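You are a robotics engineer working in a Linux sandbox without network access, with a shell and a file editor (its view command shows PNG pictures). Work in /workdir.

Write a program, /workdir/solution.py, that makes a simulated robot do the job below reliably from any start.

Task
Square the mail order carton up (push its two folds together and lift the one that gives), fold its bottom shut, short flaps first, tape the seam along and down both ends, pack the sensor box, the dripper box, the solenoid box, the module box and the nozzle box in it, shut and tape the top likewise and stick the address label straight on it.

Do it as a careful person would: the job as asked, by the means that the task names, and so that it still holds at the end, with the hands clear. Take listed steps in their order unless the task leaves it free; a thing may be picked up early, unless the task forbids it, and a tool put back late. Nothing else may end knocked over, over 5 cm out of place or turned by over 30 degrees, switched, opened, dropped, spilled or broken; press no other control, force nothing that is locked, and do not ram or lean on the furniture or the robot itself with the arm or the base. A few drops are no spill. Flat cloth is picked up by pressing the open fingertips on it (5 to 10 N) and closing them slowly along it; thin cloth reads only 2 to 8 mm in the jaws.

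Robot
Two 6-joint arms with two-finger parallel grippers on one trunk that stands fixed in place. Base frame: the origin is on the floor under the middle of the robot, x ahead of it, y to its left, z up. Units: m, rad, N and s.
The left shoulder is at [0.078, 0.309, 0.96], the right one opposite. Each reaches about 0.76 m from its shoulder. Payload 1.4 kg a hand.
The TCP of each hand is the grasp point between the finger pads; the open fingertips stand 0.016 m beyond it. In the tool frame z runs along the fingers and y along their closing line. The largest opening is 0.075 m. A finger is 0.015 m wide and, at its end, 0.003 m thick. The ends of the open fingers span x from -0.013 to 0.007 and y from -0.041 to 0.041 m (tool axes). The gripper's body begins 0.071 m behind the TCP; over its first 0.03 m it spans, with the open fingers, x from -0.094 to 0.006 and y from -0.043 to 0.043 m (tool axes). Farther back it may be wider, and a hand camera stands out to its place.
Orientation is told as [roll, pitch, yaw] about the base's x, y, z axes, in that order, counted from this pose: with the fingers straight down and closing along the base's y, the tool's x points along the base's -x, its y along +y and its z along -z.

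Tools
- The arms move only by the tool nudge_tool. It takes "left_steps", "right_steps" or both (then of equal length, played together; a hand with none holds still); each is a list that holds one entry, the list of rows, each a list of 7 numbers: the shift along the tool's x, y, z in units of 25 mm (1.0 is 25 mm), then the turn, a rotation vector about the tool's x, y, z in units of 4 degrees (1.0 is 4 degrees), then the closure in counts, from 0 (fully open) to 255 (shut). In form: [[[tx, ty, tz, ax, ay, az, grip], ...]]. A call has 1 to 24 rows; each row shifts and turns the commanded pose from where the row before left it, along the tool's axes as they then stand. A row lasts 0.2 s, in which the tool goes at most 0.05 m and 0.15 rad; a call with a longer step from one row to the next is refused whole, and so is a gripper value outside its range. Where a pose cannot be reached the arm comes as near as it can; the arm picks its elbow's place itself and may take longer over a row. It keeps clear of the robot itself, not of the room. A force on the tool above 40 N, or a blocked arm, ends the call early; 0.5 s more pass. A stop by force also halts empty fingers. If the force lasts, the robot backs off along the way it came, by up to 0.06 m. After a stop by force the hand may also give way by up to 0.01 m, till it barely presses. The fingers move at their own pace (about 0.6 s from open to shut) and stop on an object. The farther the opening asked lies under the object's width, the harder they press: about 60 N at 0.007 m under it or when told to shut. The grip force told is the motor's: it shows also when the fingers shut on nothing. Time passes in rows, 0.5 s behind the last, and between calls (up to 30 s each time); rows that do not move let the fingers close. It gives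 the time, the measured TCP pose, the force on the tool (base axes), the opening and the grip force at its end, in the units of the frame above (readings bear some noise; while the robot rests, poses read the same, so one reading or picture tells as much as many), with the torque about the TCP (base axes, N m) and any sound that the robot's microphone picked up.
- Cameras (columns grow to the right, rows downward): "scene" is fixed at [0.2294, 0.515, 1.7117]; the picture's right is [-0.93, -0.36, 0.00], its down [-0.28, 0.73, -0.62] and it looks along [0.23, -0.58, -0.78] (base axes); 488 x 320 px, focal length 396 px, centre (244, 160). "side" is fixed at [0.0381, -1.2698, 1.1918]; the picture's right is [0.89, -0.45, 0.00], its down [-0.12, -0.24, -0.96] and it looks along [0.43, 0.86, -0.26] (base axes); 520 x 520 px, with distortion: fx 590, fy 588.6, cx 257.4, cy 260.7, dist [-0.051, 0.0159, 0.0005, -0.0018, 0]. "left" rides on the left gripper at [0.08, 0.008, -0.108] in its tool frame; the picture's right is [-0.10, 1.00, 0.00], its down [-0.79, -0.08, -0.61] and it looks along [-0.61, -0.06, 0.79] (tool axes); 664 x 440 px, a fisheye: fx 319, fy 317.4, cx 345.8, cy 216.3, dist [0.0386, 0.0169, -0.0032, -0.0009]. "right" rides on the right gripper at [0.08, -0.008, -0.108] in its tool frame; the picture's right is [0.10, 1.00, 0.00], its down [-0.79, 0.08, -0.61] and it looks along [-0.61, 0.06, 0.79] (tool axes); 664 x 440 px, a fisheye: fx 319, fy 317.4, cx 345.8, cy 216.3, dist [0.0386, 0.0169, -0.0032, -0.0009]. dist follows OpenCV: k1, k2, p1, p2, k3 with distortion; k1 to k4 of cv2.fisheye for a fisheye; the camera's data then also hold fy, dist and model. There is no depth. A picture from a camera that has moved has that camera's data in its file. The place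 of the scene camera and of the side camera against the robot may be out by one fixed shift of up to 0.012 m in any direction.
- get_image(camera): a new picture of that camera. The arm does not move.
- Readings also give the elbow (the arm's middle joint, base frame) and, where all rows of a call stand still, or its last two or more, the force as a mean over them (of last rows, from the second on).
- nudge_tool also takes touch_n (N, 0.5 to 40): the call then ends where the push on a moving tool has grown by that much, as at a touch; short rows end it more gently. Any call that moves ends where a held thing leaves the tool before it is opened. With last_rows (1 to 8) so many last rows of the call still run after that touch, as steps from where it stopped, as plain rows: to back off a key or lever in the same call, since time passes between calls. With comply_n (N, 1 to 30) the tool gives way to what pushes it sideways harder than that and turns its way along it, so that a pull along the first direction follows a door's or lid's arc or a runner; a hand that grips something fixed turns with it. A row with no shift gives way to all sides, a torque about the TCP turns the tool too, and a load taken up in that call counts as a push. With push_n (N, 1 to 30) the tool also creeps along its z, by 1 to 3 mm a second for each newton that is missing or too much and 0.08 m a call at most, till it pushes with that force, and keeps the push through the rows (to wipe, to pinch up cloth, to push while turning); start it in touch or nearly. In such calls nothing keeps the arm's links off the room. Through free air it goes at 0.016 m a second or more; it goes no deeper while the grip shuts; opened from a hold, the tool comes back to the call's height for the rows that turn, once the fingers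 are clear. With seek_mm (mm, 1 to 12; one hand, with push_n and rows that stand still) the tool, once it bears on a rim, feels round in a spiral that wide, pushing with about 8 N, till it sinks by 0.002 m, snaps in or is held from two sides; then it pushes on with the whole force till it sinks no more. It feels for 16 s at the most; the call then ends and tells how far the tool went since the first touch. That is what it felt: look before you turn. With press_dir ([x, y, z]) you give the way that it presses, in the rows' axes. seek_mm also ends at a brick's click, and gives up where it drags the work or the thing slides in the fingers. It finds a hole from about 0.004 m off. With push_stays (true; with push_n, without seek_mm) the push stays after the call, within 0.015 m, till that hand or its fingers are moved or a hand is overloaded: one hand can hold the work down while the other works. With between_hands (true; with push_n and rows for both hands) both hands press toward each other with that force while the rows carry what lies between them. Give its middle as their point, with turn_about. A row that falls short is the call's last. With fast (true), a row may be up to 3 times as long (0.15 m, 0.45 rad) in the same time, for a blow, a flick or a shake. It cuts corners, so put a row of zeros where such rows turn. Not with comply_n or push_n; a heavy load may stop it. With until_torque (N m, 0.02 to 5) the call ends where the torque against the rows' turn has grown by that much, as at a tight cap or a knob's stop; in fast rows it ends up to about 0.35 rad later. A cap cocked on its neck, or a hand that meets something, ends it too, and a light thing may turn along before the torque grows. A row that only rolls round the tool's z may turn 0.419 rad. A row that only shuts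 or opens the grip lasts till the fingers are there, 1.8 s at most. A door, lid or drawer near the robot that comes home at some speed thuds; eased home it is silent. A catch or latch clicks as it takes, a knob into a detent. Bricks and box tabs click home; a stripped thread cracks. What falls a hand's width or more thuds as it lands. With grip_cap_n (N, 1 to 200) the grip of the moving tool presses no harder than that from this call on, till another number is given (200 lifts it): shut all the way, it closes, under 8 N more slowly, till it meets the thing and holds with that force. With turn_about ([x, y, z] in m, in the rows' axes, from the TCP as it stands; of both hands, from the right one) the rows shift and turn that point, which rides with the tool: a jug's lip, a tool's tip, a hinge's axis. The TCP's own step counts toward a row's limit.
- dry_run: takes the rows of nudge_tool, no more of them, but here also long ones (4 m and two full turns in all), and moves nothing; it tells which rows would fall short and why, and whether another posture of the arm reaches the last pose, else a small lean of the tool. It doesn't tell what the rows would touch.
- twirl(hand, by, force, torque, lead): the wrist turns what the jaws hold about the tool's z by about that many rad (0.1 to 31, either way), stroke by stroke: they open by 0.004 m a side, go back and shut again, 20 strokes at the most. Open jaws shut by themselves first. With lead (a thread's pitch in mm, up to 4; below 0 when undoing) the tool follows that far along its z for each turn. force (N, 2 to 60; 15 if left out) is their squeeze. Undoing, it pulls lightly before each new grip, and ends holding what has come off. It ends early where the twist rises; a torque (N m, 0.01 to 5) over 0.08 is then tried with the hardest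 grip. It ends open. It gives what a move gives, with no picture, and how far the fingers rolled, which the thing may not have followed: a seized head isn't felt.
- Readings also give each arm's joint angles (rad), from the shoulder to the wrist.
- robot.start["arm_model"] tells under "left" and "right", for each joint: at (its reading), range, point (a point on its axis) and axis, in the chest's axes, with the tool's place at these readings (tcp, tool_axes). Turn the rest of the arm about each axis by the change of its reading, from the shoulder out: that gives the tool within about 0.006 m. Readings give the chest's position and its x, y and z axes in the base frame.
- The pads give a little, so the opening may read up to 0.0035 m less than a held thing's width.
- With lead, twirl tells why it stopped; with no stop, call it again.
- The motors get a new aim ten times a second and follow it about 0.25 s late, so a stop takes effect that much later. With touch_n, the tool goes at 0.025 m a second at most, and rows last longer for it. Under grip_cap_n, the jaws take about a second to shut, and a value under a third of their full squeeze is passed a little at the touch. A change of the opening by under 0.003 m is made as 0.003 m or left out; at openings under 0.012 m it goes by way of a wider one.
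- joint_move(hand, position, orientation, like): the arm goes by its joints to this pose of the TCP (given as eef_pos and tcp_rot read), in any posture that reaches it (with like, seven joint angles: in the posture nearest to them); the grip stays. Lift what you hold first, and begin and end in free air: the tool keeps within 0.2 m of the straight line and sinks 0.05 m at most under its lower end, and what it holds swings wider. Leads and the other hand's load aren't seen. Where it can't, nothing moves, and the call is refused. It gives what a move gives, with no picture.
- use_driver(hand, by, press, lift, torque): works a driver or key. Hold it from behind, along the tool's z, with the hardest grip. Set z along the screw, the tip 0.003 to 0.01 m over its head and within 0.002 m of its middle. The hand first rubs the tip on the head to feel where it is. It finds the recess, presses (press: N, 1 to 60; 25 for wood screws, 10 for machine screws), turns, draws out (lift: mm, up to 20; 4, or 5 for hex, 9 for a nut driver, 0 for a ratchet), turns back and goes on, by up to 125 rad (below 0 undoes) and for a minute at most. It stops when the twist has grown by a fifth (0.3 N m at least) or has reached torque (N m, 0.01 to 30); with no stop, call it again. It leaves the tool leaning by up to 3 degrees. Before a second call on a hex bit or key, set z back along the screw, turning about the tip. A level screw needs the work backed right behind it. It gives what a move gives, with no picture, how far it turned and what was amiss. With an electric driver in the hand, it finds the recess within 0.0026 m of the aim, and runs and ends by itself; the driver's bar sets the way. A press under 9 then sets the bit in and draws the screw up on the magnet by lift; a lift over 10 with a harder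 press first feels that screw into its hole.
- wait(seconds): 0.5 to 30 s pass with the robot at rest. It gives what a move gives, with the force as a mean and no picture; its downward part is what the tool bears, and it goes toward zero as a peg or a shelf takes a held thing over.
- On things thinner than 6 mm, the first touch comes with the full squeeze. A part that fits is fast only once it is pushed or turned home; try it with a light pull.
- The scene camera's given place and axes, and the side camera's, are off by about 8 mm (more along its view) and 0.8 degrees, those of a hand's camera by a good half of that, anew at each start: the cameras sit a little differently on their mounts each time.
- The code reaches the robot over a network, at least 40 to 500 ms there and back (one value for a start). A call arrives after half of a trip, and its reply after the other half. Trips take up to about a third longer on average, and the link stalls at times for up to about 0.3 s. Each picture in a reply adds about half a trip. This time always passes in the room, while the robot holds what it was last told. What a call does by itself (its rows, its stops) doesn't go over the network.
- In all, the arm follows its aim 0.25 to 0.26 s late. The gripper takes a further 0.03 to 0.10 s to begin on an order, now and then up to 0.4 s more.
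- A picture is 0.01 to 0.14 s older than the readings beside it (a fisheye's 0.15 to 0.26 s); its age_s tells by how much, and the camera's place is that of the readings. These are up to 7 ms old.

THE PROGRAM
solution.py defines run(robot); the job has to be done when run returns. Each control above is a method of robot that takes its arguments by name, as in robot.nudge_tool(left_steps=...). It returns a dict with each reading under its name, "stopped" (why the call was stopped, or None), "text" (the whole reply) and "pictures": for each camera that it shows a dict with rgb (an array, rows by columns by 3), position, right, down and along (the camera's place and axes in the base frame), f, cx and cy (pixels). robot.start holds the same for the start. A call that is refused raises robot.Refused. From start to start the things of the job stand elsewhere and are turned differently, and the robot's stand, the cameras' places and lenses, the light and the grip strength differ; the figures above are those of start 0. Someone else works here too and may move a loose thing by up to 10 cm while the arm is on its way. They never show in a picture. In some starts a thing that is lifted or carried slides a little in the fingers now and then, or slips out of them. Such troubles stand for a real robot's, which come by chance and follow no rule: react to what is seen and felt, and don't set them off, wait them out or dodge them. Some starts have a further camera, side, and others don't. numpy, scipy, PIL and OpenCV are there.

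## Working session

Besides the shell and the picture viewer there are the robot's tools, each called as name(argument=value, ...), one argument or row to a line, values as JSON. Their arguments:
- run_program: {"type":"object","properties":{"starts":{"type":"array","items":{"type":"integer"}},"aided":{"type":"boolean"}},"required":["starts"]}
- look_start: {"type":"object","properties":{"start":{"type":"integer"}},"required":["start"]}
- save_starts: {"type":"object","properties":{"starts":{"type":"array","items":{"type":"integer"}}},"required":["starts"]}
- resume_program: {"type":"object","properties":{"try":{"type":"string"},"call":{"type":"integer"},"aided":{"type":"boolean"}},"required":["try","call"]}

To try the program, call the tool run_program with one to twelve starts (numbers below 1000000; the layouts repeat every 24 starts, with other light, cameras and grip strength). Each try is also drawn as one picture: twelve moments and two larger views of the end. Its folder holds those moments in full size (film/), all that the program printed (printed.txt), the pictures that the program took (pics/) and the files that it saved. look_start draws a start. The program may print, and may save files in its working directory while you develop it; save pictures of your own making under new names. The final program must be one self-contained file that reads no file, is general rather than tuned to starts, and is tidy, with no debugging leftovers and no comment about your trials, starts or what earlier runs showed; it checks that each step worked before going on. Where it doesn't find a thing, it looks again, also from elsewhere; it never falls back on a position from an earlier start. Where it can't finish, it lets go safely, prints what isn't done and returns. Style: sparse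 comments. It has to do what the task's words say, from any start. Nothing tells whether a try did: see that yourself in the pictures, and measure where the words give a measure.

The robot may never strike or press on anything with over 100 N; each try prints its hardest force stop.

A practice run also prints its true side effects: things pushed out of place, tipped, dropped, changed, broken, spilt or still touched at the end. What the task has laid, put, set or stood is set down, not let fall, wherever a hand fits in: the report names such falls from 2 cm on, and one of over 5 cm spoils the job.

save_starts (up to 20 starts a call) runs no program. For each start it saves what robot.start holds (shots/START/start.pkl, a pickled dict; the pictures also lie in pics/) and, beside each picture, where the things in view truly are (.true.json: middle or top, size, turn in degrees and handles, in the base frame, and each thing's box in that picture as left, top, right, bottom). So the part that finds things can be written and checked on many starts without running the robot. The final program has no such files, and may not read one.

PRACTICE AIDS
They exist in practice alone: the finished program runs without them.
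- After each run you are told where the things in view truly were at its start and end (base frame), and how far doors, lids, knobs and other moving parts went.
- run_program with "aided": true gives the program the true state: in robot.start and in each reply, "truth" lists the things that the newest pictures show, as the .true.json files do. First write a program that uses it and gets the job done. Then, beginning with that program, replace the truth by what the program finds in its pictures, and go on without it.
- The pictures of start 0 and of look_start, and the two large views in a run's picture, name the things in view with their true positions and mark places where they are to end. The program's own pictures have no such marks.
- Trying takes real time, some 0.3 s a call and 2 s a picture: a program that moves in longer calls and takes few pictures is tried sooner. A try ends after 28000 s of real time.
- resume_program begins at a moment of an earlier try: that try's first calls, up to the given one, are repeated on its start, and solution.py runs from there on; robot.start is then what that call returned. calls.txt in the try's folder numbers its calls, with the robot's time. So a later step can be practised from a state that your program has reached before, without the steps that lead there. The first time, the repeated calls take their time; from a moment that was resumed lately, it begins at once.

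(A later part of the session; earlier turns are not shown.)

resume_program(
  try="063_start8",
  call=470,
  aided=true,
)

```text
start 8: the program ran to its end; ended at 1059 s after 75 calls; force stops 0; side effects: none; picture: runs/064_start8/film.png
truly, at the start (base frame, m): mail order carton middle [0.366, -0.134, 0.742], turned -80.0 degrees; sensor box middle [0.511, 0.138, 0.76], turned -112.0 degrees; mail order carton inside top [0.322, -0.142, 0.828], turned -80.0 degrees; dripper box middle [0.415, 0.063, 0.757], turned -79.0 degrees; solenoid box middle [0.32, 0.293, 0.76], turned -159.0 degrees; module box middle [0.406, 0.162, 0.756], turned 171.0 degrees; nozzle box middle [0.502, 0.236, 0.755], turned 171.0 degrees; address label middle [0.623, 0.099, 0.815], turned -93.0 degrees; mail order carton left bottom flap middle [0.271, -0.116, 0.749], turned to 0.0 degrees (shut 90.0, open 0.0); mail order carton left wall middle [0.359, -0.1, 0.749], turned to 2.0 degrees (shut 90.0, open 0.0); mail order carton front bottom flap middle [0.273, -0.151, 0.742], turned to 0.0 degrees (shut 90.0, open 0.0); mail order carton left top flap middle [0.448, -0.084, 0.749], turned to 0.0 degrees (shut 90.0, open 0.0); mail order carton front top flap middle [0.458, -0.118, 0.742], turned to 0.0 degrees (shut 90.0, open 0.0); mail order carton back bottom flap middle [0.304, -0.318, 0.752], turned to 0.0 degrees (shut 90.0, open 0.0); mail order carton back wall middle [0.396, -0.302, 0.752], turned to 178.0 degrees (shut 90.0, open 0.0); mail order carton right bottom flap middle [0.314, -0.352, 0.745], turned to -0.0 degrees (shut 90.0, open 0.0)
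truly, at the end (base frame, m): mail order carton middle [0.43, -0.208, 0.876], turned -32.0 degrees; sensor box middle [0.374, 0.446, 0.76], turned -3.0 degrees; mail order carton inside top [0.476, -0.135, 0.921], turned -32.0 degrees; dripper box middle [0.523, 0.351, 0.757], turned 35.0 degrees; solenoid box middle [0.502, 0.448, 0.76], turned -161.0 degrees; module box middle [0.464, 0.191, 0.756], turned 167.0 degrees; nozzle box middle [0.502, 0.236, 0.755], turned 171.0 degrees; address label middle [0.623, 0.099, 0.815], turned -93.0 degrees; mail order carton left wall middle [0.376, -0.071, 0.876], turned to 88.1 degrees (shut 90.0, open 0.0); mail order carton left bottom flap middle [0.411, -0.095, 0.92], turned to 93.6 degrees (shut 90.0, open 0.0); mail order carton right bottom flap middle [0.546, -0.177, 0.922], turned to 91.1 degrees (shut 90.0, open 0.0); mail order carton right wall middle [0.581, -0.202, 0.876], turned to 88.1 degrees (shut 90.0, open 0.0); mail order carton left top flap middle [0.376, -0.071, 0.787], turned to 0.8 degrees (shut 90.0, open 0.0); mail order carton front bottom flap middle [0.453, -0.172, 0.927], turned to 90.3 degrees (shut 90.0, open 0.0); mail order carton back bottom flap middle [0.504, -0.101, 0.927], turned to 90.3 degrees (shut 90.0, open 0.0); mail order carton back wall middle [0.527, -0.065, 0.876], turned to 91.9 degrees (shut 90.0, open 0.0)
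truly, parts that move: mail order carton left bottom flap turns from 90 (shut) to 0 (open) degrees: 0 at the start, -0.1 to 156.3 on the way, 93.6 at the end; mail order carton left wall turns from 90 (shut) to 0 (open) degrees: 2 at the start, 2 to 91.6 on the way, 88.1 at the end; mail order carton front bottom flap turns from 90 (shut) to 0 (open) degrees: 0 at the start, -3.2 to 90.4 on the way, 90.3 at the end; mail order carton left top flap turns from 90 (shut) to 0 (open) degrees: 0 at the start, 0 to 0.9 on the way, 0.8 at the end; mail order carton front top flap turns from 90 (shut) to 0 (open) degrees: 0 at the start, 0 to 1.9 on the way, 0.8 at the end; mail order carton back bottom flap turns from 90 (shut) to 0 (open) degrees: 0 at the start, -12.3 to 90.3 on the way, 90.3 at the end; mail order carton back wall turns from 90 (shut) to 0 (open) degrees: 178 at the start, 46.6 to 178 on the way, 91.9 at the end; mail order carton right bottom flap turns from 90 (shut) to 0 (open) degrees: -0 at the start, -1.5 to 145.4 on the way, 91.1 at the end
```

```bash
cd /workdir; ls; wc -l src/*.py; ls runs | tail -20
```

```text
exp1.py
exp10.py
exp11.py
exp12.py
exp13.py
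exp14.py
exp15.py
exp16.py
exp17.py
exp18.py
exp19.py
exp2.py
exp20.py
exp21.py
exp22.py
exp23.py
exp24.py
exp25.py
exp3.py
exp4.py
exp5.py
exp6.py
exp7.py
exp8.py
exp9.py
last.sh
lg.sh
mk.sh
mont.py
pics
runs
shots
solution.py
src
start0
tmp
    80 src/aid.py
   367 src/arm.py
    92 src/base.py
    52 src/cam.py
    80 src/carton.py
    88 src/dev.py
   280 src/eyes.py
  1008 src/job.py
    68 src/kin.py
   318 src/see.py
  2433 total
062_start3
062_start4
062_start5
062_start6
062_start7
062_start8
062_start9
063_start0
063_start1
063_start10
063_start11
063_start2
063_start3
063_start4
063_start5
063_start6
063_start7
063_start8
063_start9
064_start8
```

```bash
cd /workdir; cat exp25.py; wc runs/064_start8/log.txt; grep '^~' runs/064_start8/log.txt | head -120
```

```text
def run(robot):
    b = resume(robot, [(63, 8, 470), (63, 7, 147)])
    play = b.play
    def watched(paths, hold=1, grips=None):
        try: play(paths, hold, grips)
        finally:
            for a in paths:
                e = aim_of(a, b.link.last); D = fk(a.hand, e) @ inv(fk(a.hand, a.q_cmd))
                print('   ~', b.link.n, a.hand[0], 'drift', ((fk(a.hand, e) - fk(a.hand, a.q_cmd))[:3, 3] * 1e3).round(), (logr(D[:3, :3]) / D2R).round(), 'cmd', a.q_cmd.round(2), 'cmd-meas %.0f' % (1e3 * apart(fk(a.hand, a.q_cmd), fk(a.hand, a.q))[0]))
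            extra = [l for l in b.link.last['text'].split('\n') if not l.startswith(('left_', 'right_', 'time_s', 'chest', 'heard'))]
            if extra != getattr(b, 'extra', None): print(extra)
            b.extra = extra
    b.play = watched
    w, m, *a = b.next_step()
    try: m(*a)
    except Failed as e: print(e)
  132  2005 10312 runs/064_start8/log.txt
```

```bash
cd /workdir; cut -c1-260 runs/064_start8/log.txt
```

```text
   ~ 471 l drift [-29. -16.  -6.] [-6.  8. -1.] cmd [ 0.61 -0.    0.23 -0.43 -0.   -0.1 ] cmd-meas 4
["left joints allow a turn about the tool's z of: [2.269, -2.094]"]
   ~ 473 r drift [ 13. -52.  39.] [-13.  -4.  -2.] cmd [-1.2   0.94 -0.56 -0.48 -0.13  1.81] cmd-meas 9
["right joints allow a turn about the tool's z of: [0.175, -0.873]"]
   ~ 474 r drift [-2.  4.  8.] [1. 0. 1.] cmd [-1.18  0.94 -0.53 -0.5  -0.13  1.81] cmd-meas 18
   ~ 475 r drift [  0. -16.  12.] [-3. -1. -1.] cmd [-1.18  0.95 -0.52 -0.45 -0.09  1.81] cmd-meas 24
["right joints allow a turn about the tool's z of: [0.175, -1.047]"]
   ~ 476 r drift [ 2.  2. 12.] [ 1. -1.  0.] cmd [-1.18  0.95 -0.51 -0.5  -0.09  1.8 ] cmd-meas 18
  [478] glance gun [ 0.381 -0.701  0.769] | share 0.71 err 5 mm 1 deg moved 3
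   ~ 479 r drift [-4.  3.  8.] [1. 0. 0.] cmd [-1.16  1.04 -0.4  -0.7  -0.09  1.86] cmd-meas 20
["right joints allow a turn about the tool's z of: [0.175, -1.571]"]
   ~ 480 r drift [  6. -14.  19.] [-4. -2.  0.] cmd [-1.18  1.05 -0.43 -0.72 -0.09  1.87] cmd-meas 15
["right joints allow a turn about the tool's z of: [0.175, -1.396]"]
   ~ 481 r drift [ 12. -40.  28.] [-9. -4. -1.] cmd [-1.16  1.05 -0.43 -0.67 -0.09  1.87] cmd-meas 17
gun gap 0.0217
   ~ 483 r drift [ -4.  10. -19.] [3. 1. 0.] cmd [-1.17  0.91 -0.5  -0.57 -0.19  1.88] cmd-meas 51
["right joints allow a turn about the tool's z of: [0.175, -1.047]"]
  [485] gun held  gun off [-3. -3.  2.]
   ~ 486 l drift [ 33. -14.  32.] [ -6. -10.   1.] cmd [-0.6   0.34 -0.52 -0.31  0.3   0.24] cmd-meas 9
["left joints allow a turn about the tool's z of: [1.745, -2.269]"]
  [488] see up0 0.466 -0.131 yaw -34 sh 88 fl [53 89 53 94] [0 0 0 1] | share 0.91 err 1 mm 0.4 deg sh 1 [ 0 16  0 -1] BAD
hold 1.0 0.034 [-0.847  0.571 -0.129 -1.312 -0.167 -0.261]
   ~ 489 l drift [-14.   9.  -5.] [ 2.  3. -2.] cmd [-0.85  0.58 -0.39 -1.04 -0.19 -0.28] cmd-meas 17
["left joints allow a turn about the tool's z of: [2.269, -1.745]"]
   ~ 490 l drift [ 0. -6. 24.] [-3. -2. -1.] cmd [-0.84  0.59 -0.39 -1.05 -0.19 -0.28] cmd-meas 17
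  [492] confirm up0 0.466 -0.131 yaw -34 sh 88 fl [53 89 53 94] [0 0 0 1] | share 0.68 err 1 mm 0.1 deg sh 0 [1 1 0 0]
   ~ 493 l drift [-14.  29. -18.] [7. 4. 0.] cmd [-0.85  0.65 -0.17 -1.09 -0.15 -0.27] cmd-meas 59
   ~ 494 l drift [-6. 11.  3.] [2. 2. 0.] cmd [-0.85  0.75 -0.02 -0.99 -0.13 -0.27] cmd-meas 187
["left joints allow a turn about the tool's z of: [2.443, -1.745]"]
   ~ 496 r drift [-17.  15. -29.] [ 2. 10.  7.] cmd [-0.12  0.32 -0.04 -1.86 -1.13 -0.37] cmd-meas 52
["right joints allow a turn about the tool's z of: [2.443, -1.571]"]
   ~ 497 r drift [ -2.   2. -20.] [1. 4. 2.] cmd [-0.12  0.31 -0.07 -1.86 -1.13 -0.37] cmd-meas 66
   ~ 498 r drift [  2.  -3. -11.] [0. 1. 1.] cmd [-0.12  0.3  -0.07 -1.83 -1.13 -0.33] cmd-meas 61
["right joints allow a turn about the tool's z of: [2.269, -1.571]"]
   ~ 499 r drift [-17.  17. -36.] [ 1. 10.  8.] cmd [-0.09  0.2   0.1  -1.91 -1.06 -0.32] cmd-meas 49
["right joints allow a turn about the tool's z of: [2.269, -1.745]"]
      roll [-134.  -40.  -10.] (0, 0) -> [-136.    2.  -39.] [ 0.  -0.5 -0.5]
      [500] heard: rip
   ~ 500 r drift [-7.  1. -1.] [0. 2. 0.] cmd [-0.05  0.28  0.12 -1.69 -1.24 -0.14] cmd-meas 60
["right joints allow a turn about the tool's z of: [2.094, -1.92]"]
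      roll [-134.  -40.  -10.] (7, 0) -> [-134.    2.  -42.] [ 6.5 -0.5  0. ]
      [501] heard: rip
   ~ 501 r drift [ 5. -3. -4.] [ 0. -1. -0.] cmd [-0.05  0.2  -0.02 -1.6  -1.24 -0.14] cmd-meas 70
      roll [-134.  -12.  -10.] (7, 1) -> [-132.    1.  -14.] [ 6.5 -0.5  0.5]
      [502] heard: rip
   ~ 502 r drift [12. -2.  1.] [-0. -3. -1.] cmd [-0.05  0.19 -0.06 -1.62 -1.16 -0.19] cmd-meas 34
["right joints allow a turn about the tool's z of: [2.269, -1.745]"]
      roll [-132.   -2.  -10.] (5, 1) -> [-78.  -9.   7.] [ 1.   2.  -1.5]
      [503] heard: rip, rip
   ~ 503 r drift [-14.  11.  -5.] [2. 4. 5.] cmd [-0.04  0.12  0.1  -1.55 -1.02 -0.27] cmd-meas 21
      roll [-99.  11. -10.] (1, -8) -> [-76.   6.   8.] [ 0.  -0.5 -9. ]
      [504] heard: rip
   ~ 504 r drift [-19.  11. -19.] [2. 7. 5.] cmd [ 0.01  0.03  0.2  -1.6  -0.97 -0.25] cmd-meas 18
      roll [-69.  11. -10.] (1, -8) -> [-54.   7.   7.] [ 0.  -1.5 -8.5]
      [505] heard: rip
   ~ 505 r drift [-15.   9. -19.] [1. 6. 5.] cmd [ 0.07 -0.05  0.29 -1.62 -0.92 -0.23] cmd-meas 19
      roll [-40.  11. -10.] (1, -8) -> [-29.   1.   7.] [ 0.5 -0.5 -8. ]
  [506] mid tape up0 0.465 -0.132 yaw -34 sh 88 fl [90 91 90 94] [0 0 0 1] gun off [-3.  1.  1.]
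   ~ 507 l drift [ 8. -9.  3.] [-2. -2. -0.] cmd [-0.84  0.51 -0.35 -1.05 -0.16 -0.28] cmd-meas 22
["left joints allow a turn about the tool's z of: [2.269, -1.745]"]
   ~ 508 l drift [-23. -12.  -3.] [-4.  7. -0.] cmd [ 0.61 -0.    0.23 -0.38  0.03 -0.08] cmd-meas 8
["left joints allow a turn about the tool's z of: [2.269, -2.094]"]
      [509] heard: rip, rip
   ~ 509 r drift [-11.   8. -17.] [0. 5. 3.] cmd [ 0.26 -0.3   0.54 -1.63 -0.71 -0.36] cmd-meas 30
["right joints allow a turn about the tool's z of: [2.443, -1.571]"]
      roll [  0.  11. -20.] (1, -8) -> [15. -0.  6.] [ 0. -1. -9.]
      [510] heard: rip, rip
   ~ 510 r drift [-11.   2. -24.] [-2.  6.  2.] cmd [ 0.62 -0.52  0.76 -1.65 -0.34 -0.5 ] cmd-meas 40
      roll [ 45.  11. -33.] (1, -8) -> [57.  1.  6.] [ -1.   -2.5 -10. ]
      [511] heard: rip, rip
   ~ 511 r drift [ -5.  -2. -16.] [-3.  3.  1.] cmd [ 1.04 -0.52  0.91 -1.78  0.1  -0.64] cmd-meas 53
["right joints allow a turn about the tool's z of: [2.618, -1.396]"]
      roll [ 85.  11. -45.] (1, -8) -> [90. -9.  4.] [ 1.5  2.  -6.5]
hold 1.0 0.056 [-0.449  0.825 -0.265 -1.635  0.846 -0.479]
   ~ 512 l drift [28. 12. 19.] [ 0. -8.  6.] cmd [-0.45  0.79 -0.47 -1.41  0.86 -0.49] cmd-meas 9
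["left joints allow a turn about the tool's z of: [2.618, -1.571]"]
   ~ 513 l drift [-12.   4. -12.] [ 2.  4. -1.] cmd [-0.45  0.89 -0.28 -1.45  0.79 -0.47] cmd-meas 57
   ~ 514 l drift [-8. -0. -0.] [ 1.  1. -1.] cmd [-0.45  1.01 -0.16 -1.36  0.65 -0.4 ] cmd-meas 179
["left joints allow a turn about the tool's z of: [2.443, -1.571]"]
      [515] heard: rip
   ~ 515 r drift [-6.  1. -8.] [-1.  2.  2.] cmd [ 1.24 -0.52  0.93 -1.89  0.29 -0.71] cmd-meas 25
["right joints allow a turn about the tool's z of: [2.793, -1.222]"]
      roll [114.  11. -48.] (1, -6) -> [119.  -3.   4.] [ 1.   1.  -5.5]
   ~ 516 r drift [  3.  -0. -14.] [-4.  1. -0.] cmd [ 1.27 -0.58  0.89 -1.89  0.33 -0.7 ] cmd-meas 29
["right joints allow a turn about the tool's z of: [2.618, -1.222]"]
      roll [121.  11. -48.] (1, -6) -> [138.  12. -17.] [-1.5 -2.  -4.5]
   ~ 517 r drift [ -7.   4. -20.] [-4.  3.  3.] cmd [ 1.32 -0.45  0.99 -2.17  0.41 -0.8 ] cmd-meas 27
["right joints allow a turn about the tool's z of: [2.793, -1.222]"]
      roll [134. -23. -48.] (0, -1) -> [137.   1. -38.] [0.5 1.  1. ]
      [518] heard: rip
   ~ 518 r drift [  4.  -4. -15.] [-3.  2. -2.] cmd [ 1.28 -0.52  1.01 -2.13  0.54 -0.94] cmd-meas 48
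["right joints allow a turn about the tool's z of: [2.967, -1.047]"]
      roll [134. -25. -48.] (-7, -1) -> [122.   7. -27.] [-6.  -0.5 -0.5]
      [519] heard: rip
   ~ 519 r drift [ -3.  -1. -16.] [-3.  2.  0.] cmd [ 1.27 -0.42  1.03 -2.18  0.5  -0.91] cmd-meas 34
      roll [134. -33. -48.] (-7, -1) -> [122.   6. -44.] [-5.   0.5  0.5]
      [520] heard: rip, snap
   ~ 520 r drift [ 3. -8. 21.] [ 4. -3. -3.] cmd [ 1.14 -0.54  0.96 -2.14  0.31 -0.76] cmd-meas 52
["right joints allow a turn about the tool's z of: [2.618, -1.222]"]
      roll [134. -46. -40.] (-5, 0) -> [121.  -7. -37.] [-5.5 -3.  -3.5]
   ~ 521 r drift [-9.  2. 23.] [ 5. -2.  3.] cmd [ 1.31 -0.45  0.94 -2.15  0.39 -0.64] cmd-meas 38
["right joints allow a turn about the tool's z of: [2.618, -1.396]"]
      roll [164. -45. -40.] (0, 0) -> [164.  -5. -54.] [0.  0.  0.5]
   ~ 522 r drift [-5.  3. 22.] [ 5. -2.  2.] cmd [ 1.36 -0.55  0.78 -1.95  0.43 -0.63] cmd-meas 48
      roll [175.   0. -40.] (0, 0) -> [173.  -6.   2.] [0.  0.5 0. ]
   ~ 523 r drift [ 6. -6. 19.] [ 5. -2. -3.] cmd [ 1.26 -0.58  0.6  -1.74  0.3  -0.67] cmd-meas 52
["right joints allow a turn about the tool's z of: [2.618, -1.222]"]
      roll [154.  50. -40.] (0, 0) -> [159.  -5.  51.] [-1.  -0.5 -1. ]
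   ~ 524 l drift [ 4.  3. -3.] [-2. -1.  0.] cmd [-0.45  0.73 -0.43 -1.41  0.82 -0.47] cmd-meas 24
["left joints allow a turn about the tool's z of: [2.443, -1.571]"]
   ~ 525 l drift [-17. -14.  -4.] [-4.  6. -0.] cmd [ 0.61 -0.    0.23 -0.38 -0.   -0.08] cmd-meas 12
["left joints allow a turn about the tool's z of: [2.269, -2.094]"]
   ~ 527 r drift [ 17. -61.  44.] [-15.  -6.  -2.] cmd [-1.18  0.95 -0.48 -0.57 -0.2   1.86] cmd-meas 21
["right joints allow a turn about the tool's z of: [0.175, -1.047]"]
   ~ 528 r drift [-24.  60. -31.] [15.  6.  3.] cmd [-1.17  0.88 -0.45 -0.61 -0.2   1.86] cmd-meas 43
["right joints allow a turn about the tool's z of: [0.175, -1.222]"]
   ~ 529 r drift [-8. -6. 10.] [-0.  1. -1.] cmd [-1.17  1.01 -0.4  -0.72 -0.2   1.83] cmd-meas 19
["right joints allow a turn about the tool's z of: [0.175, -1.745]"]
   ~ 530 r drift [  0. -26.  13.] [-5. -2. -2.] cmd [-1.17  1.03 -0.39 -0.71 -0.09  1.82] cmd-meas 22
["right joints allow a turn about the tool's z of: [0.175, -2.443]"]
   ~ 532 r drift [ -4.   1. -13.] [ 2.  0. -1.] cmd [-1.19  0.87 -0.52 -0.48 -0.09  1.81] cmd-meas 22
["right joints allow a turn about the tool's z of: [0.175, -1.047]"]
  [534] seek gun [ 0.374 -0.7    0.769] | share 0.60 err 0 mm 0 deg
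   ~ 535 l drift [ 39. -15.  44.] [ -8. -13.   1.] cmd [-0.6   0.35 -0.53 -0.31  0.3   0.24] cmd-meas 7
["left joints allow a turn about the tool's z of: [1.745, -2.269]"]
   ~ 537 r drift [-16.  -6. -12.] [-2.  7. -0.] cmd [ 0.39 -0.14 -0.19 -0.17 -0.03  0.69] cmd-meas 10
["right joints allow a turn about the tool's z of: [1.396, -2.967]"]
  [540] see up0 0.472 -0.135 yaw -32 sh 88 fl [90 91 90 94] [0 0 2 1] | share 0.84 err 0 mm 0.5 deg sh -0 [22 17 19 11] BAD
   ~ 541 l drift [ 1.  6. -8.] [2. 0. 2.] cmd [-0.54  0.29  1.03 -2.48  0.49 -1.75] cmd-meas 12
["left joints allow a turn about the tool's z of: [3.84, -0.175]"]
   ~ 542 r drift [ 9. -9.  9.] [-2. -3. -1.] cmd [-0.15  0.67 -0.58 -0.32 -0.76 -1.87] cmd-meas 7
["right joints allow a turn about the tool's z of: [0.873, -0.175]"]
```

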